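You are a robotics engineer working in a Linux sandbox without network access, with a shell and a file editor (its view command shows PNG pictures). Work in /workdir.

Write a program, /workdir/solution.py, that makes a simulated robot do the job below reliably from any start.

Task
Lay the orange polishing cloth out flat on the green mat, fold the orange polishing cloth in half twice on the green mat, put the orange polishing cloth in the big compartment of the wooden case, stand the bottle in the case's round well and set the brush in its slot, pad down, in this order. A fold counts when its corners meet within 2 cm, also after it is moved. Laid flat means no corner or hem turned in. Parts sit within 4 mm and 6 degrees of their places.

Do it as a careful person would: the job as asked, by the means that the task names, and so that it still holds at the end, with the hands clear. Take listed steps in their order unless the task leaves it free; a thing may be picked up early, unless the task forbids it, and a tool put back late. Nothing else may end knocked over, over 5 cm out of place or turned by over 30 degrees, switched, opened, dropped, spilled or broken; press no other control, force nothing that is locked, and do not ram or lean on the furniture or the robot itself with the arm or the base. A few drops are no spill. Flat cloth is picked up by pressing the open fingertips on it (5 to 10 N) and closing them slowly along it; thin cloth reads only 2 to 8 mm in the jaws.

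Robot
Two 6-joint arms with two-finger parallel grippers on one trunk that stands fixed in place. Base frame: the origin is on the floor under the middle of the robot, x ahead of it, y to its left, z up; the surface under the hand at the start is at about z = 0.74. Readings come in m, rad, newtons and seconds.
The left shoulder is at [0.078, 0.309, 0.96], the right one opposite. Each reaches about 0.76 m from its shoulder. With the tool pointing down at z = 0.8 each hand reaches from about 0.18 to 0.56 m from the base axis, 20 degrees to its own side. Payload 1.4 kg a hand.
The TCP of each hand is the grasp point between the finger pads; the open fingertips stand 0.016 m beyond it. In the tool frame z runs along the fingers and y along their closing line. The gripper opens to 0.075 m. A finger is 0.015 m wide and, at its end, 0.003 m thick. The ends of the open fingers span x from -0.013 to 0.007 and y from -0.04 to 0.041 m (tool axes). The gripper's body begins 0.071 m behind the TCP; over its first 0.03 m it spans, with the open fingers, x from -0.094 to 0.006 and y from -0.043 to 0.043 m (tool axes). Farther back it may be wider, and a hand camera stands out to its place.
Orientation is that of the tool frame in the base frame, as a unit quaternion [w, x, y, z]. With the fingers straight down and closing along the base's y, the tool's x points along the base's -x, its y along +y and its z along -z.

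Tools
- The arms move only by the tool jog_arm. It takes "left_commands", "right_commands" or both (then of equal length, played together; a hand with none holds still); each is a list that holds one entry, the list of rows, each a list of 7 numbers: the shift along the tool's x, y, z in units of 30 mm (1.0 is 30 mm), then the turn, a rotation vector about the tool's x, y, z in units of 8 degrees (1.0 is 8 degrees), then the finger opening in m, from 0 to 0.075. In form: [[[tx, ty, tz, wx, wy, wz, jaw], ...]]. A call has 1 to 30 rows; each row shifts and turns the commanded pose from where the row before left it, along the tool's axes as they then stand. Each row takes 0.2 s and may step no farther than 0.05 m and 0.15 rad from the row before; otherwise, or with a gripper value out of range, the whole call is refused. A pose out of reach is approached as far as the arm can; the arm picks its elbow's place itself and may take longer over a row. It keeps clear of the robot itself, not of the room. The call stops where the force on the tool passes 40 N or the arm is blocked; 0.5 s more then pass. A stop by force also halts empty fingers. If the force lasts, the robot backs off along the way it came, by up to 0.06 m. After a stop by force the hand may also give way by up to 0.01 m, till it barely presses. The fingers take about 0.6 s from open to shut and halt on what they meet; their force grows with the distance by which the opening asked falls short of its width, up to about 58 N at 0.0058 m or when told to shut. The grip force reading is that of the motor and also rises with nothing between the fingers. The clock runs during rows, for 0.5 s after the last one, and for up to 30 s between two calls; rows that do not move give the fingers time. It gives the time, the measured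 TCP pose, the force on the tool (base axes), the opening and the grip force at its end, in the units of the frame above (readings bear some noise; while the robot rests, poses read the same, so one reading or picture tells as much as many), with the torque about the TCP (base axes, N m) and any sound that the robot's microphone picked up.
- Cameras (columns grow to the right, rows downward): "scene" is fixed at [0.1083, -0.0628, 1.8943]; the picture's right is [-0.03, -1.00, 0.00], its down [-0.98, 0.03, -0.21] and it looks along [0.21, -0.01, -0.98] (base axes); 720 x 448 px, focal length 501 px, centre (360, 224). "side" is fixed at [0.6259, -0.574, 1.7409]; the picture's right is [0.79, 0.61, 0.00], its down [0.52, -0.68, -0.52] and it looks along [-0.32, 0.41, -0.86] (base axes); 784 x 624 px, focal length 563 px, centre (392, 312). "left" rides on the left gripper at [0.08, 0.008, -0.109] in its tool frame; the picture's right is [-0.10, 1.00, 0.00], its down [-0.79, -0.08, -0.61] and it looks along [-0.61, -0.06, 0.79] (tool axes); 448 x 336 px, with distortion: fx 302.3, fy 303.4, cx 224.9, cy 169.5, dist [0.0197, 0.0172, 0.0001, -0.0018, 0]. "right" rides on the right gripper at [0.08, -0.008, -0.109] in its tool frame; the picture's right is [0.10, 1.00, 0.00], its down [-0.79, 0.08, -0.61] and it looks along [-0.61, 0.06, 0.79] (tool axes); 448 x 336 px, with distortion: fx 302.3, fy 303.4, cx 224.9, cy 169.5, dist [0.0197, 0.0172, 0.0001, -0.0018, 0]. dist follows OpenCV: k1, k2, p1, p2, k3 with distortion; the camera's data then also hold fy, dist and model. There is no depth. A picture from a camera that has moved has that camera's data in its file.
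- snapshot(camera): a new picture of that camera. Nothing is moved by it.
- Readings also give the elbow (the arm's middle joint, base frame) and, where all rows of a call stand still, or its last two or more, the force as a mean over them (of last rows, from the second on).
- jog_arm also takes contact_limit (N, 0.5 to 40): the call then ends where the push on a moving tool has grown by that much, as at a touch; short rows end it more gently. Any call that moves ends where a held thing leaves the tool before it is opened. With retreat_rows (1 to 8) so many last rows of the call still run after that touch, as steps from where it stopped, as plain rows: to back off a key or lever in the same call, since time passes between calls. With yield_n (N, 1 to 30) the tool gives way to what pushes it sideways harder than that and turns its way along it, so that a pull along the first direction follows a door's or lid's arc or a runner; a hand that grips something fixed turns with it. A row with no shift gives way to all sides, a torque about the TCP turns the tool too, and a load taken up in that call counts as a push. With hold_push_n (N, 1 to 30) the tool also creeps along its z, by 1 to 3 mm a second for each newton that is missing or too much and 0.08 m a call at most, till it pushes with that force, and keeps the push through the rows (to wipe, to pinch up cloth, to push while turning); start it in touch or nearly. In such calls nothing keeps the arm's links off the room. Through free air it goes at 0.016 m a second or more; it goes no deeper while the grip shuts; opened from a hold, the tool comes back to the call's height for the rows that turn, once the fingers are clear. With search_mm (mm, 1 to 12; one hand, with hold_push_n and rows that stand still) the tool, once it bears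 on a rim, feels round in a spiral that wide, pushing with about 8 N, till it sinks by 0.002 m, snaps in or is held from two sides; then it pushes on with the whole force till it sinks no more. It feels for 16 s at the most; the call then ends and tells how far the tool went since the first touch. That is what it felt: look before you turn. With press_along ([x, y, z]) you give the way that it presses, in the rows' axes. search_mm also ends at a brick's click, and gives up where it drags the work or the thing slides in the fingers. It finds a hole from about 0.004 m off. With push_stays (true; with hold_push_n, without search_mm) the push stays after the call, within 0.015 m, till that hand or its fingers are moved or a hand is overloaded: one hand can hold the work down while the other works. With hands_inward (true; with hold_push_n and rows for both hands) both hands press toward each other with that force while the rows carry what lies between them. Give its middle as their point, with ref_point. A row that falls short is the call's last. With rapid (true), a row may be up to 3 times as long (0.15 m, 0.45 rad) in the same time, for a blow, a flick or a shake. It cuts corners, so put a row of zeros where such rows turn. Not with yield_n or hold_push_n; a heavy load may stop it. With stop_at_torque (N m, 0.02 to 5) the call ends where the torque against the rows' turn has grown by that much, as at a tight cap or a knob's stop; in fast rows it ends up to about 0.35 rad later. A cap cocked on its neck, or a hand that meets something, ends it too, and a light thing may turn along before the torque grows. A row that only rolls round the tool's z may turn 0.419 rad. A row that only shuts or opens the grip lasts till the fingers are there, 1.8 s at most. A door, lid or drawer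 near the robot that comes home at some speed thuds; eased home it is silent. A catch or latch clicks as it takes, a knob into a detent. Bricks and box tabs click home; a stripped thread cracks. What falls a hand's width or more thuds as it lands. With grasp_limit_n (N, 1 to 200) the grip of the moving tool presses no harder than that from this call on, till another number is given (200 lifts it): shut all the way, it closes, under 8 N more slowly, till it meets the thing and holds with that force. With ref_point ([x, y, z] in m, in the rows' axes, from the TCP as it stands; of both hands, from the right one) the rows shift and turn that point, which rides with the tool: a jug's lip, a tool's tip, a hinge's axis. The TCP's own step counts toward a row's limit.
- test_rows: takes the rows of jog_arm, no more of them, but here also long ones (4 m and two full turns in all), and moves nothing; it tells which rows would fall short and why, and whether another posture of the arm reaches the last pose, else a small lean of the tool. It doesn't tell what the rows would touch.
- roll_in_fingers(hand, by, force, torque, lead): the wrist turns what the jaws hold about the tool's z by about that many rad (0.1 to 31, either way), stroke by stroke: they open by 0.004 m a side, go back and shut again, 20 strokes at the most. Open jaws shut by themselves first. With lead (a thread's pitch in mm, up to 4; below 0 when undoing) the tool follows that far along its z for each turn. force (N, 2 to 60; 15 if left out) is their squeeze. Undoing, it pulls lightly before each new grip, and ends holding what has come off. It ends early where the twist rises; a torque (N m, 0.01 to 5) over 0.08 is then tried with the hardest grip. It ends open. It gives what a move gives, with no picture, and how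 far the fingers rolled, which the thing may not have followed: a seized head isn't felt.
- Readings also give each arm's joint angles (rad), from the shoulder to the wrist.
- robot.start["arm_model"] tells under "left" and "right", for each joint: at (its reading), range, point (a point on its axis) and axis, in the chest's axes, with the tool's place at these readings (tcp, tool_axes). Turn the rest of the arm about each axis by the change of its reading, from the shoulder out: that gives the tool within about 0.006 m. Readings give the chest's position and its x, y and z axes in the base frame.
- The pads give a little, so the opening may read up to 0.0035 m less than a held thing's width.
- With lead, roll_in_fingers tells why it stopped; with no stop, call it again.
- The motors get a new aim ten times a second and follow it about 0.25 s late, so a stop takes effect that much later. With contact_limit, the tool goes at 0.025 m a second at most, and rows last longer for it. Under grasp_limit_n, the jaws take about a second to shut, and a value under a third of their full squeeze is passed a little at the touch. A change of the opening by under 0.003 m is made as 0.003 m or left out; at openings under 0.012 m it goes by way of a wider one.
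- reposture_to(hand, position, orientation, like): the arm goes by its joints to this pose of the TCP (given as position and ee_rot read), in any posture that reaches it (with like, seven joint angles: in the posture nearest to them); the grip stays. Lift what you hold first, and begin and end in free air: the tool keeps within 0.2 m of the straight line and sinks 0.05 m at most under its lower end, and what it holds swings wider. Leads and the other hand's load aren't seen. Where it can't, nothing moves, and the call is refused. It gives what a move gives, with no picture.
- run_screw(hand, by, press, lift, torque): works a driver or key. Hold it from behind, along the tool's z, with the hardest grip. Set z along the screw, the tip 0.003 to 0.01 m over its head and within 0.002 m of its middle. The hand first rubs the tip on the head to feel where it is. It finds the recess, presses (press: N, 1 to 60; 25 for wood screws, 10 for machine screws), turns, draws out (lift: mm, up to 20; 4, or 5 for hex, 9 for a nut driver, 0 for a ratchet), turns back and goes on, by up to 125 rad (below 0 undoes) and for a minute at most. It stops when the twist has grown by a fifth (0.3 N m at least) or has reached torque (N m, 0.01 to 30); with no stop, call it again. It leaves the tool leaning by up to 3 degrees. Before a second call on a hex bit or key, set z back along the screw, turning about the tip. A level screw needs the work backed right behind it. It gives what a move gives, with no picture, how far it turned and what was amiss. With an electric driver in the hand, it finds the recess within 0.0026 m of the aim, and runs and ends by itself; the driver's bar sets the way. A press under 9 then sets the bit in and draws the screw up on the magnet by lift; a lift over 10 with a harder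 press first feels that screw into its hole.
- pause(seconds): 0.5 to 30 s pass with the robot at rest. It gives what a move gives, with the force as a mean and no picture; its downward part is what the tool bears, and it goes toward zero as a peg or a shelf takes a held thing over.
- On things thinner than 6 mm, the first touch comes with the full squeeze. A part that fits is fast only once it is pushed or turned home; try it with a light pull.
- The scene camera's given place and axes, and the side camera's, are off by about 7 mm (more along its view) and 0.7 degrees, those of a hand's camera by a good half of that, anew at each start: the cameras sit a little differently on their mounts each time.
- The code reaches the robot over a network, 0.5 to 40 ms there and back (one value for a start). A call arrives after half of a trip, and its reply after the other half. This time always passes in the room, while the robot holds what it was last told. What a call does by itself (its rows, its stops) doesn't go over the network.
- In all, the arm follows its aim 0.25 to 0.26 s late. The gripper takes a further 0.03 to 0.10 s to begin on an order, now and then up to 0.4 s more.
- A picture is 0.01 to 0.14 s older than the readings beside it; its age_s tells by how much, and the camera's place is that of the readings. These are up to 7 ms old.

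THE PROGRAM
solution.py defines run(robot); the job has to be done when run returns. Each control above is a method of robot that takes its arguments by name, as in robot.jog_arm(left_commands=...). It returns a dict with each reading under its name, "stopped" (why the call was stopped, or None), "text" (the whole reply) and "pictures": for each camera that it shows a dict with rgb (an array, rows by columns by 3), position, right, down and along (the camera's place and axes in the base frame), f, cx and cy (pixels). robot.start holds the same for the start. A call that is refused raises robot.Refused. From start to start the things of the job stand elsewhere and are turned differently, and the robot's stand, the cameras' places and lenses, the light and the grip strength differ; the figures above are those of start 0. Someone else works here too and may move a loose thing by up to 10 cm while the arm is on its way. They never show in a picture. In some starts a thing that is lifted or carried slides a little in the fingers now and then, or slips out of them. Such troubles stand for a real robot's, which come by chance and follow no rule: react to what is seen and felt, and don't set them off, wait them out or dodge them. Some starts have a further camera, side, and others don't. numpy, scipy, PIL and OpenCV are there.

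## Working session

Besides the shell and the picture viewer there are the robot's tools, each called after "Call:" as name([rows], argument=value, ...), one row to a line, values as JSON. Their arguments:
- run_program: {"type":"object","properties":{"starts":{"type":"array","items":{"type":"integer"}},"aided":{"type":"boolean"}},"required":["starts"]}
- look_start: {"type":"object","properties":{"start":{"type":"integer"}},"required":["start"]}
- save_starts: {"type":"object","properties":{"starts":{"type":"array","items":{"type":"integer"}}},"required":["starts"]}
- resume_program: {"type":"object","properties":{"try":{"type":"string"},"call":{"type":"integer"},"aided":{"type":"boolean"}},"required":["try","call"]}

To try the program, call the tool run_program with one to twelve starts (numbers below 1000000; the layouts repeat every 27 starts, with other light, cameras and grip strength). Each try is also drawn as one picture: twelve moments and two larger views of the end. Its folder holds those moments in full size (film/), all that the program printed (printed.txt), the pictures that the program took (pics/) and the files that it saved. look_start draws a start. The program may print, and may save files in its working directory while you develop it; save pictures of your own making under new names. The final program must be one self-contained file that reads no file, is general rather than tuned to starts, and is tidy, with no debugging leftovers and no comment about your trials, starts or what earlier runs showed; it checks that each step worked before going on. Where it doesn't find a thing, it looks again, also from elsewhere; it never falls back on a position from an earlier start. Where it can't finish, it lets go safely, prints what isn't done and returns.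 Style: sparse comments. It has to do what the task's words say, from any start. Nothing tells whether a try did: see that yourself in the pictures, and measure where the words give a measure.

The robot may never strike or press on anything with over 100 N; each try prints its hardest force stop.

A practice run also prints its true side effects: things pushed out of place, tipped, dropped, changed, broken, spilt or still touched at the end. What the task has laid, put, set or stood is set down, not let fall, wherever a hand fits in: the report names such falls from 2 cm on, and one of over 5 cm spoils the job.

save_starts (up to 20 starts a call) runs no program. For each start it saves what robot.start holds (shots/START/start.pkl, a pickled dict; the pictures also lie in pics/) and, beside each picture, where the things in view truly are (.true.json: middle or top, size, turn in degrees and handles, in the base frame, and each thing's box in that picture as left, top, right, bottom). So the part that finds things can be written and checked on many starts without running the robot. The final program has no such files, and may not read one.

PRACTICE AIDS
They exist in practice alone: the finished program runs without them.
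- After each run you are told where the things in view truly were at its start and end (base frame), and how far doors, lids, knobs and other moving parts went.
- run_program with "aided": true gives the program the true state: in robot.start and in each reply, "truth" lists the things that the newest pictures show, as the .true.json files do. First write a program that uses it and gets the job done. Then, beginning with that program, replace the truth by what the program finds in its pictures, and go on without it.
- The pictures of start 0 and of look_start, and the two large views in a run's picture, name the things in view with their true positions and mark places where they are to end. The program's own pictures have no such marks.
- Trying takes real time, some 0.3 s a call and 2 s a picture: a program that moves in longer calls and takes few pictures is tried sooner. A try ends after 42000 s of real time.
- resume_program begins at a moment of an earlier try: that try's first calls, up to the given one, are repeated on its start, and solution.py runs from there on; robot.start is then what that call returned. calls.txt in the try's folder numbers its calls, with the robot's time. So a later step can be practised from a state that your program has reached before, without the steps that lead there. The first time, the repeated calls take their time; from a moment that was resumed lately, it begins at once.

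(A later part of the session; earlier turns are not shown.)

```bash
cd /workdir && cat src/g_stow.py; cat src/dev.py; cat src/exp19.py
```

```text
# ---------------------------------------------------------------- stowing the bottle and the brush

def inspect(rig, arm, point, height=0.15):
    """A picture from the hand, taken as steeply over the point as the arm can."""
    for tilt in np.arange(-0.1, 1.0, 0.05):
        R = tool(arm.bearing(point), tilt)
        sight, p = R @ unit([-0.42, 0, 1]), point - R @ arm.lens
        pose = p + sight * (TABLE + height - (p + R @ POINT)[2]) / sight[2], R
        if arm.margin(pose) > 0.1 and clear(rig, pose):
            break
    rig.swing({arm: pose})
    return rig.look(arm)


def vantages(rig):
    """Ever new sets of pictures: from the fixed cameras, then from the hand at several places."""
    for spot in (None, None, (0, 0.3), (0, 0.5), (0.15, 0.55), (0.15, 0.3), None):
        if spot is None:
            rig.park()
            yield rig.overview() + [rig.look(rig.left)]
        else:
            yield [inspect(rig, rig.left, at(rig.mat.point(*spot)), 0.22)]


def locate_case(rig):
    for views in vantages(rig):
        rig.case = find_case(rig, views)
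        if rig.case:
            rig.obstacles = [(rig.case.point(TRAY_CENTRE), np.abs(rig.case.R[:2, :2]) @ TRAY_HALF, 0.035)]
            return views
    raise Failed("the case is not to be seen")


def locate(rig, kind):
    """The thing as the hand's camera shows it from close by."""
    find = find_bottle if kind is Bottle else find_brush
    for views in chain([locate_case(rig)], vantages(rig)):
        found = sorted((t for view in views for t in find(rig, view)), key=lambda t: -t.score - t.faintest)
        for thing in found[:2]:
            tell(rig, 'coarse', thing)  # DEV
            view = inspect(rig, rig.left, thing.p + thing.R[:, 2] * 0.03)
            thing.fit(view, 0.006, 0.06)
            tell(rig, 'close', thing, view)  # DEV
            if thing.shows(view) or thing.fit(view, 0.005, 0.1, 0.005, 0.12).shows(view):
                return thing
    raise Failed("the %s is not to be seen" % kind.name)


def settle(rig, arm, pose, within, **options):
    """Goes to the pose and makes up for what the soft joints leave."""
    if not rig.move({arm: pose}, rest=1, **options):
        return False
    for _ in range(4):
        (p, R), miss = arm.aim, pose[0] - arm.pose[0]
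        if norm(miss * [1, 1, 0.4]) < within or norm(miss) > 0.008:
            break
        rig.move({arm: (p + 0.8 * miss, R)}, rest=1)
    print('     settle', _, np.round((pose[0] - arm.pose[0]) * 1000, 1))  # DEV
    return norm(pose[0] - arm.pose[0]) < 0.005


def holding(thing, hold):
    """The tool's pose for this pose of the thing; `hold` is the tool's pose in the thing's frame."""
    return thing.p + thing.R @ hold[0], thing.R @ hold[1]


def hold_of(thing, pose):
    return thing.R.T @ (pose[0] - thing.p), thing.R.T @ pose[1]


def held(kind, hold, pose):
    R = pose[1] @ hold[1].T
    return kind(pose[0] - R @ hold[0], R)


def raised(pose, height):
    return pose[0] + UP * height, pose[1]


def upright(rig, kind, xy, height):
    yaw = rig.left.bearing(xy) if kind is Bottle else wrap(heading(rig.case.R[:, 0]), np.pi)
    return kind(at(xy, height), rot([0, 0, yaw]))


def berth(rig, kind, height=FLOOR):
    return upright(rig, kind, rig.case.point(WELL if kind is Bottle else SLOT), height)


def route(rig, thing, detour):
    """Poses on the way to the berth; the detour leads low round the case instead of over the cloth."""
    kind, (x, y) = type(thing), rig.case.local(thing.p)
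    if detour and kind is Bottle and (y > 0.135 or x > 0.11):
        stops = [(x, y, 0.022), (0.128, min(y, 0.25), 0.022), (0.128, WELL[1], 0.022), (0.128, WELL[1], 0.046)]
        stops = [upright(rig, kind, rig.case.point(stop[:2]), stop[2]) for stop in stops]
        return stops + [berth(rig, kind, 0.046)]
    return [kind(at(thing.p, 0.06), thing.R), berth(rig, kind, 0.06), berth(rig, kind, 0.046)]


def plan_grasp(rig, thing):
    """A hold, and a route, that the arm can keep from end to end."""
    arm, kind = rig.left, type(thing)
    ahead = way(arm.bearing(thing.p))
    if kind is Bottle:
        side = unit(np.cross(thing.R[:, 2], np.r_[ahead, 0]))
        thing.R = np.c_[np.cross(side, thing.R[:, 2]), side, thing.R[:, 2]]
    elif thing.R[:2, 0] @ ahead < 0:
        thing.R = thing.R @ rot([0, 0, np.pi])
    for detour, most in ((True, 0.75), (False, 1.0)):
        stops = route(rig, thing, detour)
        for tilt in np.arange(0.3, most, 0.05):
            hold = UP * kind.handle, tool(0, tilt)
            if min(arm.margin(holding(t, hold)) for t in [thing, berth(rig, kind), *stops]) > 0.13:
                print('   tilt', tilt, detour)  # DEV
                return hold, detour
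    raise Failed("the %s is out of reach" % kind.name)


def pick(rig, thing, hold):
    """Grips the thing, making sure on the way that it is still there; returns the hold as it came out."""
    arm = rig.left
    for back, go in ((0.075, rig.swing), (0.03, rig.move)):
        p, R = holding(thing, hold)
        go({arm: (p - R[:, 2] * back, R)}, jaw=thing.gap, rest=1)
        view = rig.look(arm)
        thing.fit(view, 0.004, 0.03 * isinstance(thing, Brush))
        tell(rig, 'near', thing, view)  # DEV
        if not thing.shows(view):
            return None
    if not settle(rig, arm, holding(thing, hold), 0.0015, speed=0.06):
        return None
    rig.grip([arm], 0, 2, grasp_limit_n=25)
    print('   width', arm.width, arm.grip)  # DEV
    view = rig.look(arm)
    thing.fit(view, 0.002, 0.02 * isinstance(thing, Brush))
    tell(rig, 'gripped', thing, view)  # DEV
    if not (0.026 < arm.width < 0.036 and thing.shows(view)):
        return None
    arm.holding = 0.02
    return hold_of(thing, arm.pose)


def review(rig, kind, hold):
    """Looks at the held thing over its berth: corrects the case's pose and returns the hold as it now is."""
    view = rig.look(rig.left)
    meant, thing = held(kind, hold, view.tool), held(kind, hold, view.tool)
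    tell(rig, 'expected', thing)  # DEV
    if not thing.fit(view, 0.002, 0.02 * (kind is Brush), 0.002, 0.03).shows(view):
        thing = held(kind, hold, view.tool).fit(view, 0.006, 0.03 * (kind is Brush), 0.006, 0.15)
    tell(rig, 'carried', thing, view)  # DEV
    if norm(thing.p - meant.p) > 0.003 or norm(thing.R[:, 2] - meant.R[:, 2]) > 0.05:
        print('   SLID')  # DEV
        hold = hold_of(thing, view.tool)
    view.hide(thing.p + thing.bulk @ thing.R.T)
    rig.case.fit(view, 0.003, 0.005)
    tell(rig, 'case', rig.case)  # DEV
    return hold if thing.shows(view) and rig.case.score > 0.3 else None


def leaning(goal, shift, height, share):
    """The thing over its berth, its toe dipped and shifted towards the nearest wall."""
    R = goal.R @ rot(goal.lean * share)
    toe = goal.p + goal.R @ (goal.toe + np.sign(goal.toe) * shift) + UP * (goal.mouth - FLOOR + height)
    return type(goal)(toe - R @ goal.toe, R)


def insert(rig, kind, hold):
    """Dips one edge of the held thing into its berth, sets it against the wall, rights it and lets it down."""
    arm, goal, depth = rig.left, berth(rig, kind), kind.mouth - FLOOR
    settle(rig, arm, holding(leaning(goal, -0.0025, 0.003, 1), hold), 0.001, speed=0.06)
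    slack = (arm.aim[0] - arm.pose[0]) * [1, 1, 0]

    def follow(*path):
        steps = []
        for shift, height, share, push in np.vstack([np.linspace(a, b, 4)[1:] for a, b in zip(path, path[1:])]):
            p, R = holding(leaning(goal, shift, height, share), hold)
            steps.append((arm.pressing((p + slack * share, R), push, -hold[0] @ hold[1]), 0))
        rig.send({arm: steps + steps[-1:]})
        print('      path', np.round(1000 * (held(kind, hold, arm.pose).p - goal.p), 1), arm.force)  # DEV
        return held(kind, hold, arm.pose).p[2] - goal.p[2]

    entered = 0, -0.01, 0, 1.2
    return (follow((-0.0025, 0.003, 1, 0), (-0.0025, -0.004, 1, 1.2), (0.0025, -0.005, 1, 1.2),
                   (0.0015, -0.009, 0.3, 1.2), entered) < depth - 0.004
            and follow(entered, (-0.001, -depth - 0.004, 0, 1.5)) < 0.004)


def withdraw(rig, kind):
    arm = rig.left
    arm.holding = 0.0
    rig.grip([arm], 0.041, 2, grasp_limit_n=200)
    rig.move({arm: raised(arm.pose, 0.03)}, speed=0.08)
    here = tip(arm)
    rig.move({arm: reach(rig, arm, here[:2], 0.13, facing(arm.aim[1]), np.arccos(-arm.aim[1][2, 2]))}, jaw=kind.gap)


def is_stowed(rig, kind):
    view = inspect(rig, rig.left, berth(rig, kind, 0.04).p)
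    thing = berth(rig, kind)
    thing.sunk = kind.mouth - FLOOR
    shown = thing.fit(view, 0.004, 0.03 * (kind is Brush)).shows(view)
    tell(rig, 'end', thing, view)  # DEV
    view.hide(thing.p + thing.bulk @ thing.R.T)
    rig.case.fit(view, 0.004, 0.01)
    tell(rig, 'case', rig.case)  # DEV
    goal = berth(rig, kind)
    print('      off', np.round(1000 * (thing.p - goal.p), 1))  # DEV
    return shown and norm(thing.p - goal.p) < 0.0035 and (kind is Bottle or norm(thing.R[:, 0] - goal.R[:, 0]) < 0.07)


def stow(rig, kind):
    arm = rig.left
    for _ in range(8):
        thing = locate(rig, kind)
        if norm(thing.p - berth(rig, kind).p) < 0.008 and is_stowed(rig, kind):
            return
        hold, detour = plan_grasp(rig, thing)
        try:
            hold = pick(rig, thing, hold)
            if hold:
                stops = route(rig, thing, detour)
                rig.move({arm: [holding(stop, hold) for stop in stops]}, speed=0.13, rest=1)
                say(rig, 'over')  # DEV
                for _ in range(4):
                    seen = review(rig, kind, hold)
                    hold = seen or hold
                    if seen and insert(rig, kind, hold):
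                        break
                    rig.move({arm: holding(berth(rig, kind, 0.046), hold)}, speed=0.08, rest=1)
                else:
                    rig.move({arm: [holding(stop, hold) for stop in stops[::-1] + [thing]]}, speed=0.13, rest=1)
        except Slipped:
            print('SLIPPED')  # DEV
            hold = None
        withdraw(rig, kind)
        if hold and is_stowed(rig, kind):
            say(rig, 'stowed')  # DEV
            return
    raise Failed("the %s would not go into its place" % kind.name)


# ---- DEV
import pickle, base64, time as _time
np.set_printoptions(precision=3, suppress=True, linewidth=170)
import builtins
def print(*a, **k):
    with open('log.txt', 'a') as f: builtins.print(*a, file=f, **k)
LIMIT = 600
class Spy:
    def __init__(s, robot):
        s.r = robot; s.start = robot.start; s.Refused = robot.Refused; s.truth = {}; s.n = 0; s.t = 0
        s.note(robot.start)
    def note(s, r):
        for x in r.get('truth', []): s.truth[x['name']] = x
        s.t = r.get('time', s.t)
    def __getattr__(s, k):
        def f(**kw):
            if s.t > LIMIT: raise Failed('dev limit')
            r = getattr(s.r, k)(**kw); s.n += 1; s.note(r)
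            if k == 'jog_arm':
                for l in r['text'].split('\n'):
                    if 'out of reach' in l: print('   !', s.n, l[:170])
                if r['stopped'] and 'contact_limit' not in kw: print('   ! stopped', s.n, r['stopped'])
            return r
        return f
def tru(rig, P):
    P = np.array(P, float); m = np.array(rig.robot.truth['green mat']['top'])
    P[..., :2] = (P[..., :2] - m[:2]) @ rig.mat.R[:2, :2].T + rig.mat.centre
    return P
def own(rig): return tru(rig, rig.robot.truth['orange polishing cloth']['own_corners'])
def mm(v): return np.round(np.asarray(v) * 1000).astype(int).tolist()
_states = {}
def checkpoint(rig, **extra):
    _states[rig.robot.n] = dict(mat=(rig.mat.centre, rig.mat.yaw), fixed=rig.fixed, wood=rig.wood, obstacles=rig.obstacles, extra=extra, truth=dict(rig.robot.truth),
        arms=[(a.error, a.command, a.jaw, a.holding, a.body) for a in rig.arms])
    pickle.dump(_states, open('state.pkl', 'wb'))
def say(rig, what, look=False, **extra):
    if look: keep(rig, what, rig.overview()[::-1])
    checkpoint(rig, **extra)
    t = rig.robot.truth.get('orange polishing cloth')
    if t is None or what in ('over', 'stowed', 'cal'): print('[%d %.0fs] %s' % (rig.robot.n, rig.robot.t, what)); return
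    print('[%d %.0fs] %s open %.2f top %d' % (rig.robot.n, rig.robot.t, what, t['lies_open'], 1000 * (t['top_z'] - TABLE)),
          str(mm(own(rig) - at(rig.mat.centre))).replace(' ', ''), 'w', mm([a.width * 10 for a in rig.arms]))
    if t['top_z'] < 0.7: raise Failed('fell')
def begin(robot):
    rig = Rig(Spy(robot))
    if RESUME:
        n, s = pickle.loads(base64.b64decode(RESUME))
        rig.mat = Mat(*s['mat']); rig.fixed = s['fixed']; rig.robot.n = n
        rig.robot.truth = {**s['truth'], **rig.robot.truth}
        for a, z in zip(rig.arms, s['arms']): a.error, a.command, a.jaw, a.holding, a.body = z
        rig.wood, rig.obstacles = s['wood'], s['obstacles']
        rig.extra = s['extra']
    else:
        rig.calibrate(); say(rig, 'cal')
    return rig
def run(robot):
    try: main(robot)
    except Exception:
        import traceback; print('EXC', traceback.format_exc().strip().split('\n')[-1], [(f.name, f.lineno) for f in traceback.extract_tb(__import__('sys').exc_info()[2])][1:-2])
_data = []
def keep(rig, label, views, **extra):
    t = rig.robot.truth.get('orange polishing cloth')
    _data.append(dict(label=label, n=rig.robot.n, views=[dict(v.__dict__) for v in views], mat=(rig.mat.centre, rig.mat.yaw), own=own(rig) if t else None,
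                      truth=dict(rig.robot.truth), tips=[tip(a) if a.holding else None for a in rig.arms], **extra))
    pickle.dump(_data[-1], open('d%03d.pkl' % len(_data), 'wb'))
def tell(rig, what, thing, view=None):
    name = {'Bottle': 'cleaner bottle', 'Brush': 'record brush', 'Case': 'wooden case'}[type(thing).__name__]
    t = rig.robot.truth.get(name)
    if view is not None: keep(rig, what, [view], thing=(type(thing).__name__, thing.p, thing.R))
    if t is None: print('  [%d] %s %s' % (rig.robot.n, what, name), mm(thing.p), 's%.2f' % thing.score); return
    c = thing.p + thing.R[:, 2] * {'Bottle': 0.049, 'Brush': 0.015, 'Case': 0.018}[type(thing).__name__]
    T = tru(rig, t['centre'])
    cs = rig.robot.truth.get('wooden case')
    print('  [%d] %-9s %-6s err %s s%.2f tilt %.1f/%s yaw %.1f/%s' % (rig.robot.n, what, name.split()[-1], np.round((c - T) * 1000, 1), thing.score, np.degrees(np.arccos(min(1, thing.R[2, 2]))), t['tilt'],
          np.degrees(heading(thing.R[:, 0]) - rig.mat.yaw), t['yaw'] + 90), 'in case', mm(np.array(t['centre']) - [*cs['centre'][:2], TABLE]) if cs else '')
def main(robot):
    rig = begin(robot)
    stow(rig, Bottle)
    stow(rig, Brush)
    rig.park()
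```

```bash
cd /workdir && cat src/b_hands.py src/c_see.py
```

```text
# ---------------------------------------------------------------- fingertips on the table

POINT = np.array([0.005, 0, TIP])
HULL = np.array([[0.115, 0.03, -0.085], [0.115, -0.03, -0.085], [-0.094, 0.043, -0.071],
                 [-0.094, -0.043, -0.071], [0.006, 0.043, -0.071], [0.006, -0.043, -0.071]])
BALLS = np.array([[-0.01, 0, -0.035, 0.028], [-0.045, 0, -0.1, 0.055], [-0.045, 0, -0.165, 0.067],
                  [-0.05, 0, -0.23, 0.065], [0.085, 0, -0.11, 0.035]])
ROLL = 1.8
GAP = 0.046


def tipped(xy, height, R):
    """The pose that puts the fingertips at this place."""
    return at(xy, height) - R @ POINT, R


def tip(arm):
    p, R = arm.pose
    return p + R @ POINT - at([0, 0])


def facing(R):
    """The yaw of an orientation, whatever its lean."""
    axis = np.cross(R[:, 2], -UP)
    upright = rot(unit(axis) * np.arctan2(norm(axis), -R[2, 2])) @ R
    return heading(-upright[:, 0])


def clear(rig, pose):
    """Whether the gripper's body and camera keep off the table, the things on it and the trunk."""
    p, R = pose
    hull = p + HULL @ R.T - at([0, 0])
    floor = np.zeros(len(hull))
    for centre, half, top in rig.obstacles:
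        floor = np.where((np.abs(hull[:, :2] - centre) < half + 0.02).all(1), np.maximum(floor, top), floor)
    wrist = p + R @ WRIST
    return (hull[:, 2] - floor).min() > 0.008 and (wrist[0] > 0.22 or wrist[2] > 1.03)


def apart(poses):
    """The gap between the two hands."""
    sets = []
    for arm, (p, R) in poses.items():
        pivots = arm.chain(arm.joints((p, R))[0])[1]
        sets.append((np.vstack([p + BALLS[:, :3] @ R.T, pivots[3], (pivots[2] + pivots[3]) / 2]),
                     np.r_[BALLS[:, 3], 0.053, 0.045]))
    (a, ra), (b, rb) = sets
    return (np.linalg.norm(a[:, None] - b, axis=2) - ra[:, None] - rb).min()


def rollable(arm, xy, yaw):
    return arm.bearing(xy) + np.clip(wrap(yaw - arm.bearing(xy)), -ROLL, ROLL)


def reach(rig, arm, xy, height, yaw, least=0.0):
    """Fingertips at this place, leaning outward by `least` or as much more as is needed."""
    out = arm.bearing(xy)
    axis = np.array([np.sin(out), -np.cos(out), 0])
    upright, best = tool(rollable(arm, xy, yaw)), None
    for tilt in np.r_[np.arange(least, 1.45, 0.04), np.arange(least - 0.04, -0.6, -0.04)]:
        pose = tipped(xy, height, rot(tilt * axis) @ upright)
        margin = arm.margin(pose) if clear(rig, pose) else -9
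        if margin > 0.12:
            return pose
        if best is None or margin > best[0]:
            best = margin, pose
    return best[1]


def carry(rig, paths, speed=0.2, least=0.3, **options):
    """Takes fingertips through waypoints (x, y, height, yaw)."""
    last = {arm: np.r_[arm.aim[0] + arm.aim[1] @ POINT - at([0, 0]), facing(arm.aim[1])] for arm in paths}
    tilt = {arm: np.arccos(min(1, -arm.aim[1][2, 2])) for arm in paths}
    goals = {arm: [] for arm in paths}
    for i in range(max(len(path) for path in paths.values())):
        ends = {arm: np.array(path[min(i, len(path) - 1)], float) for arm, path in paths.items()}
        for arm in paths:
            for w in (last[arm], ends[arm]):
                w[3] = rollable(arm, w, w[3])
        count = max(max(norm(ends[a][:3] - last[a][:3]) / (0.2 * speed), abs(ends[a][3] - last[a][3]) / 0.11)
                    for a in paths)
        count = max(1, int(np.ceil(count)))
        for arm, k in product(paths, range(count)):
            w = last[arm] + (ends[arm] - last[arm]) * (k + 1) / count
            tilt[arm] += np.clip(least - tilt[arm], -0.07, 0.07)
            goals[arm].append(reach(rig, arm, w[:2], w[2], w[3], tilt[arm]))
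        last = ends
    return rig.move(goals, speed=0.21, **options)


def pinch_tool(rig, arm, xy, ridge, slack=0.7, least=0.0, beside=None):
    """An orientation that sets both fingertips down, about `ridge` running between them, or None."""
    out, other = arm.bearing(xy), rig.other(arm)
    options = product((0, np.pi), np.linspace(-slack, slack, 2 * int(slack / 0.1) + 1), np.arange(least, 0.66, 0.05))
    options = sorted(options, key=lambda o: 2 * abs(o[1]) + 1.2 * o[2] + 0.3 * abs(wrap(ridge + o[0] + o[1] - out)))
    for margin, (flip, turn, tilt) in product((0.1, 0.04), options):
        yaw = ridge + flip + turn
        if abs(wrap(yaw - out)) < ROLL:
            R = tool(yaw, tilt * np.sign(np.cos(yaw - out)))
            low = tipped(xy, 0, R)
            if (arm.margin(low) > margin and arm.margin(tipped(xy, 0.03, R)) > margin - 0.02 and clear(rig, low)
                    and apart({arm: low, other: beside or other.aim}) > 0.015):
                return R
    return None


def hover(rig, places, gap, height=0.07):
    """Holds each hand over its place so that its camera has the place in sight."""
    poses = {}
    for arm, (xy, R) in places.items():
        sight = R @ unit([-0.36, 0, 1])
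        p = at(xy) - R @ arm.lens
        poses[arm] = p + sight * (TABLE + height - (p + R @ POINT)[2]) / sight[2], R
        if arm.margin(poses[arm]) < 0.02 or not clear(rig, poses[arm]):
            poses[arm] = reach(rig, arm, xy, height, facing(R), np.arccos(min(1, -R[2, 2])))
    return rig.swing(poses, jaw=gap)


def pinch(rig, places, gap=GAP, push=6.0, floor=0.0, rows=4):
    """Each arm presses its open fingertips on the cloth at its (xy, orientation) and shuts them."""
    down = {arm: [tipped(xy, floor + h, R) for h in (0.03, 0.008)] for arm, (xy, R) in places.items()}
    if not rig.move(down, speed=0.12, jaw=gap):
        return False
    rig.send({arm: [(arm.pressing(tipped(xy, floor, R), f), gap) for f in np.linspace(0, push, 4)]
              for arm, (xy, R) in places.items()})
    rig.grip(list(places), 0, rows)
    rig.move({arm: tipped(xy, floor + 0.015, R) for arm, (xy, R) in places.items()}, speed=0.1)
    for arm in places:
        arm.holding = 0.0007 if arm.width > 0.0007 else 0.0
    return all(arm.holding for arm in places)


def let_go(rig, arms, gap=0.025):
    for arm in arms:
        arm.holding = 0.0
    rig.grip(arms, gap)
    carry(rig, {arm: [[*tip(arm)[:2], max(tip(arm)[2], 0.09), facing(arm.aim[1])]] for arm in arms}, speed=0.15)


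def iron(rig, places, gap=GAP + 0.004, shift=(0, 0), push=2.5):
    """Undoes a pinch: the fingertips bear lightly on the cloth and spread it as they open."""
    rig.move({arm: tipped(xy, 0.006, R) for arm, (xy, R) in places.items()}, speed=0.1)
    for arm in places:
        arm.holding = 0.0
    rig.send({arm: [(arm.pressing(tipped(xy + t * np.array(shift), 0, R), push), t * gap)
                    for t in (0, 0, 0.25, 0.5, 0.75, 1, 1)] for arm, (xy, R) in places.items()})
    rig.move({arm: [tipped(xy + shift, h, R) for h in (0.01, 0.04)] for arm, (xy, R) in places.items()}, speed=0.12)


def stroke(rig, strokes):
    """Each arm sets its shut fingertips on the cloth and drags it along its (from, to, force)."""
    tools = {}
    for arm, (start, end, _) in strokes.items():
        far = max(start, end, key=lambda xy: norm(xy - arm.base))
        yaw = arm.bearing(far) - 1.5 * arm.sign * (norm(far - arm.base) > 0.57)
        tools[arm] = reach(rig, arm, far, 0.01, yaw, 0.3)[1]
    rig.swing({arm: reach(rig, arm, strokes[arm][0], 0.06, facing(R), np.arccos(-R[2, 2]))
               for arm, R in tools.items()}, jaw=0)
    rig.move({arm: [tipped(strokes[arm][0], h, R) for h in (0.03, 0.006)] for arm, R in tools.items()}, speed=0.12)
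    count = 1 + int(max(norm(end - start) for start, end, _ in strokes.values()) / 0.01)
    shares = np.r_[0, 0, np.arange(1, count + 1) / count, 1]
    rig.send({arm: [(arm.pressing(tipped(start + (end - start) * t, 0, tools[arm]), push), 0) for t in shares]
              for arm, (start, end, push) in strokes.items()})
    rig.move({arm: [tipped(strokes[arm][1], h, R) for h in (0.01, 0.03)] for arm, R in tools.items()}, speed=0.12)
    rig.park()


# ---------------------------------------------------------------- seeing the cloth

SIDE = 0.25


def grow(mask, size):
    return cv2.dilate(mask.astype(np.uint8), np.ones((size, size), np.uint8)) > 0


def cloth_pixels(view):
    """Masks of the cloth and of the bare table or mat; everything else hides the table."""
    red, yellow, light = np.moveaxis(chroma(view.rgb) - view.wood, -1, 0)
    cloth = (red > 0.09 + 0.3 * np.maximum(yellow, 0)) & (light > -1.2)
    mat = red < -0.42
    border = grow(cloth, 5) & grow(mat, 5)
    cloth |= border & (red > -0.1) & (yellow > -0.25) & ~grow(~cloth & ~border & (np.abs(red) < 0.1), 3)
    bare = (mat | border | (np.abs(red - 0.3 * yellow) < 0.1) & (yellow > -0.17)) & ~cloth
    return cloth, bare


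class Corner:
    """A bend of the outline, with straight lines fitted to both its sides."""

    def __init__(self, shape, index):
        ring, step = shape.ring, shape.spacing
        self.index = index
        self.sides, self.lengths, lines, rough, known = [], [], [], [], []
        for sense in (1, -1):
            run = (index + sense * np.arange(int(0.27 / step))) % len(ring)
            near = slice(int(0.007 / step), int(0.034 / step))
            mean, along = fit_line(ring[run[near]])
            lines.append((mean, along))
            rough.append(np.std(cross(along, ring[run[near]] - mean)))
            known.append(shape.sure[run[:near.stop]].mean())
            length = 0.034
            while length < 0.26 and shape.sure[run[int(length / step)]]:
                points = ring[run[near.start:int((length + 0.008) / step)]]
                mean, along = fit_line(points)
                if np.abs(cross(along, points - mean)).max() > 0.002 + 0.015 * length:
                    break
                length += 0.008
            self.sides.append(lines[-1][1])
            self.lengths.append(length)
        (p, u), (q, v) = lines
        self.angle = np.arccos(np.clip(u @ v, -1, 1))
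        self.xy = p + u * cross(q - p, v) / cross(u, v) if abs(cross(u, v)) > 0.3 else ring[index]
        self.inward = unit(u + v)
        self.blunt = np.linalg.norm(ring - self.xy, axis=1).min()
        self.rough, self.known = max(rough), min(known)
        self.cost = ((self.angle - np.pi / 2) / 0.17) ** 2 + (self.blunt / (0.001 + shape.grain)) ** 2
        self.cost += (self.rough / 0.0007) ** 2 + 10 * (1 - self.known) + sum(0.03 / n for n in self.lengths)


def cross(a, b):
    return a[..., 0] * b[..., 1] - a[..., 1] * b[..., 0]


def fit_line(points):
    mean = points.mean(0)
    along = np.linalg.svd(points - mean, full_matrices=False)[2][0]
    return mean, along * np.sign(along @ (points[-1] - points[0]) + 1e-12)


class Shape:
    """The cloth's outline on the table, as these views show it."""

    def __init__(self, views, grid, hidden=(), height=0.001):
        self.grid, points = grid, grid.points(height)
        seen, free = [], []
        for view in views:
            cloth, bare = cloth_pixels(view)
            seen.append(view.sample(cv2.GaussianBlur(cloth.astype(np.float32), (0, 0), 0.6), points))
            free.append(view.sample(cv2.GaussianBlur(bare.astype(np.float32), (0, 0), 0.6), points))
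        self.grain = min(norm(v.pos - points[len(points) // 2, len(points) // 2]) / v.K[0, 0] for v in views)
        self.bare = np.max(free, 0) > 0.5
        mask = (np.max(seen, 0) > 0.5) & ~self.bare
        for centre, half, _ in hidden:
            mask &= (np.abs(grid.xy - centre) > half).any(-1)
        self.mask = ndi.binary_fill_holes(largest(ndi.binary_opening(mask, iterations=1)))
        self.area = self.mask.sum() * grid.step ** 2
        self.corners = []
        if self.area < 0.001:
            return
        self.centre = grid.xy[self.mask].mean(0)
        ring = cv2.findContours(self.mask.astype(np.uint8), cv2.RETR_EXTERNAL, cv2.CHAIN_APPROX_NONE)[0][0][:, 0, ::-1]
        ring = ndi.gaussian_filter1d(grid.origin + ring * grid.step, 1.0, axis=0, mode="wrap")
        run = np.r_[0, np.cumsum(np.linalg.norm(np.roll(ring, -1, 0) - ring, axis=1))]
        self.spacing = 0.001
        even = np.arange(0, run[-1], self.spacing)
        ring = np.stack([np.interp(even, run, np.r_[c, c[0]]) for c in ring.T], 1)
        self.ring = ring = ring if cross(ring, np.roll(ring, -1, 0)).sum() > 0 else ring[::-1]
        along = unit(np.roll(ring, -8, 0) - np.roll(ring, 8, 0))
        self.inward = np.c_[-along[:, 1], along[:, 0]]
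        self.sure = grid.value(self.bare, ring - self.inward * (0.002 + 1.5 * self.grain)) > 0.5
        ahead, behind = unit(np.roll(ring, -18, 0) - ring), unit(ring - np.roll(ring, 18, 0))
        bend = np.arctan2(cross(behind, ahead), (behind * ahead).sum(1))
        peaks = np.nonzero((bend > 0.6) & (bend == ndi.maximum_filter1d(bend, 25, mode="wrap")))[0]
        self.corners = sorted((Corner(self, i) for i in peaks), key=lambda c: c.cost)

    def box(self):
        """The four outermost points, by their signs along x and y, and how far the outline strays from their sides."""
        yaw = wrap(np.radians(cv2.minAreaRect(self.ring.astype(np.float32))[2]), np.pi / 2)
        keys = (1, 1), (-1, 1), (-1, -1), (1, -1)
        points = np.array([self.ring[np.argmax(self.ring @ way(yaw + heading(key)))] for key in keys])
        outside = cross(self.ring[:, None] - points, unit(np.roll(points, -1, 0) - points)).max(1)
        return dict(zip(keys, points)), np.abs(outside).max()

    def misfit(self, size):
        """The pose of the rectangle of this size that fits best, and the outline's greatest distance from it."""
        centre, half = self.centre, np.array(size) / 2
        yaw = wrap(np.radians(cv2.minAreaRect(self.ring.astype(np.float32))[2]), np.pi / 2)
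        for _ in range(4):
            axes = rot([0, 0, yaw])[:2, :2]
            local = (self.ring - centre) @ axes
            over = np.abs(local) - half
            out = axes.T[np.argmax(over, 1)] * np.sign(local[np.arange(len(local)), np.argmax(over, 1)])[:, None]
            step = np.linalg.lstsq(np.c_[out, cross(self.ring - centre, out)], over.max(1), rcond=None)[0]
            centre, yaw = centre + step[:2], yaw + step[2]
        blunt = [np.linalg.norm(local - half * key, axis=1).min() - self.grain for key in product((-1, 1), repeat=2)]
        return centre, yaw, max(np.abs(over.max(1)).max(), *blunt)
```

```bash
cd /workdir && cat src/d_spread.py; cat src/x_util.py; cat src/exp16.py
```

```text
# ---------------------------------------------------------------- spreading the cloth

HEM = 0.008


def survey(rig):
    views = rig.overview()
    shape = Shape(views, Grid(rig.mat.point(0, -0.1), 0.48, 0.0015), rig.obstacles)
    keep(rig, 'survey', views)  # DEV
    return shape


def lane(rig):
    """Where across the mat both arms work best."""
    return np.clip(-rig.mat.centre[1], -0.035, 0.035)


def inside(xy, inward, closing, gap):
    """The spot nearest to a corner at which both open fingertips stand on the cloth."""
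    sides = [way(heading(inward) + turn) for turn in (-np.pi / 4, np.pi / 4)]
    return xy + sum(u * (HEM + 0.003 * abs(cross(u, closing)) + gap / 2 * abs(u @ closing)) for u in sides)


def closer(rig, arm, xy, inward):
    """The corner near `xy` as the hand's camera shows it, or None if there is no cloth there."""
    view = rig.look(arm)
    close = Shape([view], Grid(xy, 0.09, 0.0007), rig.obstacles)
    keep(rig, 'close', [view], xy=xy, corner=True)  # DEV
    if close.area < 0.001 or np.linalg.norm(close.ring - xy, axis=1).min() > 0.02:
        return None
    for c in close.corners:
        if norm(c.xy - xy) < 0.015 and c.known > 0.5 and c.blunt < 0.01:
            return c.xy, c.inward
    return close.ring[np.argmin(np.linalg.norm(close.ring - xy, axis=1))], inward


def take(rig, corners, gap=GAP, slack=0.7):
    """Each arm pinches its corner (xy, inward, turn), the ridge being turned from the corner's middle line."""
    def places(arms):
        found = {}
        for arm in arms:
            xy, inward, turn = corners[arm]
            ridge = heading(inward) + turn
            R = pinch_tool(rig, arm, inside(xy, inward, way(ridge + np.pi / 2), gap), ridge, slack,
                           0.3 * (len(corners) - 1))
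            if R is None:
                print('   no tool', arm.side, mm(xy - rig.mat.centre))  # DEV
                return None
            found[arm] = inside(xy, inward, R[:2, 1], gap), R
            arm.body = wrap(heading(inward) - facing(R))
        return found

    corners = dict(corners)
    for _ in range(3):
        arms = [arm for arm in corners if not arm.holding]
        plan = places(arms)
        if plan is None or not hover(rig, {arm: ((xy + corners[arm][0]) / 2, R) for arm, (xy, R) in plan.items()}, gap):
            return False
        for arm in arms:
            seen = closer(rig, arm, *corners[arm][:2])
            if seen is None:
                print('   not there')  # DEV
                return False
            corners[arm] = (*seen, corners[arm][2])
        plan = places(arms)
        if plan is None:
            return False
        ok = pinch(rig, plan, gap)
        for arm in arms: d = np.linalg.norm(_data[-1]['own'][:, :2] - corners[arm][0], axis=1); print('   take', arm.side, mm(corners[arm][0] - rig.mat.centre), 'c%d miss %d' % (d.argmin(), 1000 * d.min()), 'body %.1f tilt %.2f gap %d' % (arm.body, np.arccos(-plan[arm][1][2, 2]), gap * 1000), 'w %d' % (arm.width * 1e4))  # DEV
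        if ok:
            return True
        let_go(rig, [arm for arm in arms if not arm.holding])
        gap += 0.01
    return False


def release(rig, arms):
    let_go(rig, arms)
    rig.park(*arms)


def trail(rig, arm, length=0.33):
    """Lets the cloth hang from one hand and draws it out on the table, its tail towards the other arm."""
    mat, s = rig.mat, arm.sign
    start = mat.point(-0.10, -0.12 * s + (s < 0) * 0.04)
    start[1] = np.clip(start[1], -0.16, 0.06)
    along = unit([0.42, 0.9 * s])
    yaw = heading(-along) - arm.body
    here = tip(arm)
    carry(rig, {arm: [[*(here[:2] + start) / 2, length - 0.05, yaw], [*start, length + 0.02, yaw]]}, rest=2)
    carry(rig, {arm: [[*(start + along * 0.13), length - 0.08, yaw],
                      [*(start + along * (length + 0.04)), 0.035 + 0.015 * s, yaw]]}, speed=0.15, least=0.45)


def sweep(rig, span, path, inward, across=None, **options):
    """Takes both hands abreast through waypoints (x on the mat, height)."""
    across = lane(rig) if across is None else across
    carry(rig, {arm: [[*rig.mat.point(x, across + arm.sign * span / 2), height, -arm.sign * inward - arm.body]
                      for x, height in path] for arm in rig.arms}, **options)


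def lay(rig, span, depth, away, inward):
    """Lets the cloth hang between both hands and draws it down on the mat, away from the robot or towards it."""
    start, end = (-0.16, 0.085) if away else (min(0.18, 0.71 - rig.mat.centre[0]), -0.085)
    now = norm((tip(rig.left) - tip(rig.right))[:2])
    sweep(rig, min(now, span), [(0.0, depth + 0.02)], inward, least=0.4)
    sweep(rig, span, [(start, depth + 0.025)], inward, least=0.4, rest=2)
    say(rig, '  hang %.3f' % norm(tip(rig.left) - tip(rig.right)))  # DEV
    sweep(rig, span, [(start + 0.4 * (end - start), depth - 0.035), (end, 0.015)], inward, speed=0.15, least=0.4)


def put_down(rig):
    """Lets go of the two near corners so that the pinches come undone."""
    places = {}
    for arm in rig.arms:
        xy = tip(arm)[:2]
        places[arm] = xy, pinch_tool(rig, arm, xy, facing(arm.aim[1]), 0.3, 0.3)
    if all(R is not None for _, R in places.values()):
        iron(rig, places, shift=(-0.022, 0))
    release(rig, rig.arms)


def first_hold(rig, shape, tried):
    for c, arm in product(shape.corners, (rig.right, rig.left)):
        fresh = all(norm(c.xy - xy) > 0.015 for xy in tried)
        if fresh and c.known > 0.5 and pinch_tool(rig, arm, c.xy + 0.03 * c.inward, heading(c.inward)) is not None:
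            tried.append(c.xy)
            return take(rig, {arm: (c.xy, c.inward, 0)}, 0.04)
    tried.clear()
    return False


def second_corner(rig, holder):
    """From any hold on the cloth to a hold on two neighbouring corners."""
    trail(rig, holder)
    free, shape, grip = rig.other(holder), survey(rig), tip(holder)[:2]
    far = np.linalg.norm(shape.ring - grip, axis=1)
    say(rig, 'trail %s far %.3f' % (holder.side, far.max()))  # DEV
    tails = [(c.xy, c.inward) for c in shape.corners if norm(c.xy - grip) > far.max() - 0.03]
    xy, inward = tails[0] if tails else (shape.ring[np.argmax(far)], shape.inward[np.argmax(far)])
    if not take(rig, {free: (xy, inward, 0)}, 0.036):
        return False
    lay(rig, norm((tip(free) - tip(holder))[:2]) + 0.015, 0.19, True, np.pi / 2)
    release(rig, [holder])
    holder, free = free, holder
    shape, grip = survey(rig), tip(holder)[:2]
    say(rig, 'folded')  # DEV
    print('   corners', [(mm(c.xy - rig.mat.centre), mm(norm(c.xy - grip)), round(float(c.cost), 1), round(float(max(u @ unit(grip - c.xy) for u in c.sides)), 2), 'T' if np.linalg.norm(own(rig)[:, :2] - c.xy, axis=1).min() < 0.01 else '') for c in shape.corners[:3]])  # DEV
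    for c in shape.corners:
        edge = max(c.sides, key=lambda u: u @ (grip - c.xy))
        if (0.185 < norm(c.xy - grip) < 0.25 and c.cost < 25 and edge @ unit(grip - c.xy) > 0.93
                and c.xy[0] < grip[0] - 0.08):
            return take(rig, {free: (c.xy, c.inward, np.pi / 4 * np.sign(cross(c.inward, edge)))})
    return False


def stretch(rig, shape):
    """Drags the corners, two opposite ones at a time, to where those of the flat cloth belong."""
    centre = np.array([-0.008, lane(rig)])
    done = None
    for _ in range(4):
        corners, _ = shape.box()
        moves = {key: rig.mat.point(*(centre + np.array(key) * (SIDE / 2 + 0.002))) - xy for key, xy in corners.items()}
        misfit = shape.misfit((SIDE, SIDE))[2]
        say(rig, '  stretch misfit %d moves %d' % (1000 * misfit, 1000 * max(map(norm, moves.values()))))  # DEV
        if misfit < 0.006 and max(map(norm, moves.values())) < 0.012:
            break
        k = -done if done else max((1, -1), key=lambda k: max(moves[-k, 1] @ [-k, 1], moves[k, -1] @ [k, -1]))
        stroke(rig, {arm: (corners[key] - 0.014 * np.array(key), corners[key] - 0.014 * np.array(key) + moves[key], 3.0)
                     for arm, key in ((rig.left, (-k, 1)), (rig.right, (k, -1)))})
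        shape, done = survey(rig), k
    return shape


def is_flat(rig, shape):
    return (shape.misfit((SIDE, SIDE))[2] < 0.007
            and (np.abs(rig.mat.local(shape.ring)) < MAT_HALF + 0.002).all())


def relay(rig, shape):
    """Takes a half spread cloth by its near edge and lays it anew; turned over if that edge is not clean."""
    corners, _ = shape.box()
    along = unit(corners[-1, 1] - corners[-1, -1])
    clean = norm(corners[-1, 1] - corners[-1, -1]) > 0.225 and all(
        any(norm(c.xy - corners[-1, s]) < 0.012 and c.cost < 12 for c in shape.corners) for s in (1, -1))
    say(rig, 'relay clean %s' % clean)  # DEV
    if take(rig, {arm: (corners[-1, arm.sign], way(heading(along) - np.pi / 2 - arm.sign * np.pi / 4), -arm.sign * np.pi / 4)
                  for arm in rig.arms}, slack=0.4):
        lay(rig, norm((tip(rig.left) - tip(rig.right))[:2]) + 0.004, 0.2, not clean, np.pi / 4)
        if clean:
            put_down(rig)
    release(rig, rig.arms)


def spread(rig):
    tried, relays = [], 0
    for _ in range(30):
        try:
            holder = next((arm for arm in rig.arms if arm.holding), None)
            if holder:
                release(rig, [rig.other(holder)])
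                if second_corner(rig, holder):
                    lay(rig, 0.2, 0.2, False, np.pi / 4)
                    put_down(rig)
                    relays = 0
                continue
            rig.park()
            shape = survey(rig)
            say(rig, 'free area %.2f stray %d' % (shape.area / SIDE ** 2, 1000 * shape.box()[1]))  # DEV
            if shape.area > 0.75 * SIDE ** 2 and shape.box()[1] < 0.02:
                shape = stretch(rig, shape)
                if is_flat(rig, shape):
                    return shape
            if shape.area > 0.65 * SIDE ** 2 and relays < 3:
                relays += 1
                relay(rig, shape)
            else:
                first_hold(rig, shape, tried)
        except Slipped as slip:
            print(slip)  # DEV
            pass
    raise Failed("the cloth would not lie flat")
def near_pinch(rig, e=0.012):
    P = own(rig)[:, :2]
    i, j = sorted(np.argsort(P[:, 0])[:2], key=lambda i: -P[i, 1])
    u = unit(P[i] - P[j]); n = np.array([u[1], -u[0]])
    places = {}
    for arm, k in ((rig.left, i), (rig.right, j)):
        spot = P[k] - arm.sign * u * e + n * (0.007 + GAP / 2)
        R = pinch_tool(rig, arm, spot, heading(u), 0.3, least=0.15, beside=rig.home(rig.other(arm)))
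        places[arm] = spot, R
        print('  tool', arm.side, round(facing(R), 2), round(np.arccos(-R[2, 2]), 2))
    hover(rig, places, GAP)
    ok = pinch(rig, places)
    for arm in rig.arms: arm.body = wrap(facing(places[arm][1]) - heading(u))
    say(rig, 'pinched', True)
    if not ok: raise Failed('pinch')
    return norm(places[rig.left][0] - places[rig.right][0])

def edge_path(rig, span, path, speed=0.15, least=0.2, middle=None, **kw):
    mat = rig.mat
    middle = np.clip(-mat.centre[1], -0.03, 0.03) if middle is None else middle
    carry(rig, {arm: [[*mat.point(x, middle + arm.sign * span / 2), h, np.pi / 2 + arm.body] for x, h in path] for arm in rig.arms}, speed=speed, least=least, **kw)
    return {arm: mat.point(path[-1][0], middle + arm.sign * span / 2) for arm in rig.arms}


def by_place(rig):
    P = own(rig)[:, :2]; L = rig.mat.local(P) - rig.mat.local(P).mean(0)
    return {(sx, sy): P[np.argmax(L @ [sx, sy])] for sx in (-1, 1) for sy in (-1, 1)}
def mid_fold(rig, rows=8, gap=GAP, push=7):
    mat = rig.mat
    C = by_place(rig)
    ends = {arm: (C[1, arm.sign] + C[-1, arm.sign]) / 2 for arm in rig.arms}
    u = unit(ends[rig.left] - ends[rig.right])
    places = {}
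    for arm in rig.arms:
        spot = ends[arm] - arm.sign * u * 0.014
        places[arm] = spot, pinch_tool(rig, arm, spot, heading(u), 0.3, least=0.15, beside=rig.home(rig.other(arm)))
        arm.body = wrap(facing(places[arm][1]) - heading(u))
    hover(rig, places, gap)
    ok = pinch(rig, places, gap, push, rows=rows)
    say(rig, 'pinched', True)
    if not ok: raise Failed('pinch')
    span = norm(places[rig.left][0] - places[rig.right][0])
    x, y = mat.local((ends[rig.left] + ends[rig.right]) / 2)
    kw = dict(middle=y, least=0.2, speed=0.1)
    edge_path(rig, span, [(x, 0.125), (0.06, 0.125)], rest=3, **kw)
    say(rig, 'hang', True)
    edge_path(rig, span, [(0.0, 0.075), (-0.07, 0.012)], **kw)
    say(rig, 'laid', True)
    for a in rig.arms: a.holding = 0
    rig.grip(rig.arms, 0.03, 3)
    say(rig, 'open', True)
    edge_path(rig, span, [(-0.09, 0.02), (-0.10, 0.07)], **kw)
    rig.park()
    say(rig, 'free', True)
def main(robot):
    rig = begin(robot); mat = rig.mat
    rig.look('scene')
    # pin and smooth
    L, Rr = rig.left, rig.right
    pin, a, b = mat.point(0.02, -0.085), mat.point(0.022, 0.05), mat.point(0.025, 0.16)
    stroke(rig, {Rr: (pin, pin), L: (a, b)}, {Rr: 8, L: 2})
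    rig.park(); say(rig, 'smooth', True)
    P = own(rig)[:, :2]
    arm = Rr
    spot = P.mean(0) + [-0.062, 0]
    R = pinch_tool(rig, arm, spot, 0, 0.0)
    hover(rig, {arm: (spot, R)}, 0.075)
    ok = pinch(rig, {arm: (spot, R)}, 0.075, push=12, rows=8)
    say(rig, 'pinched', True)
    carry(rig, {arm: [[*spot, 0.115, 0]]}, speed=0.1, least=0, rest=2)
    say(rig, 'lifted', True)
    carry(rig, {arm: [[*(spot + [0, 0.05]), 0.07, 0], [*(spot + [0, 0.12]), 0.012, 0]]}, speed=0.1, least=0)
    say(rig, 'down', True)
    let_go(rig, [arm])
    rig.park(); say(rig, 'free', True)
```

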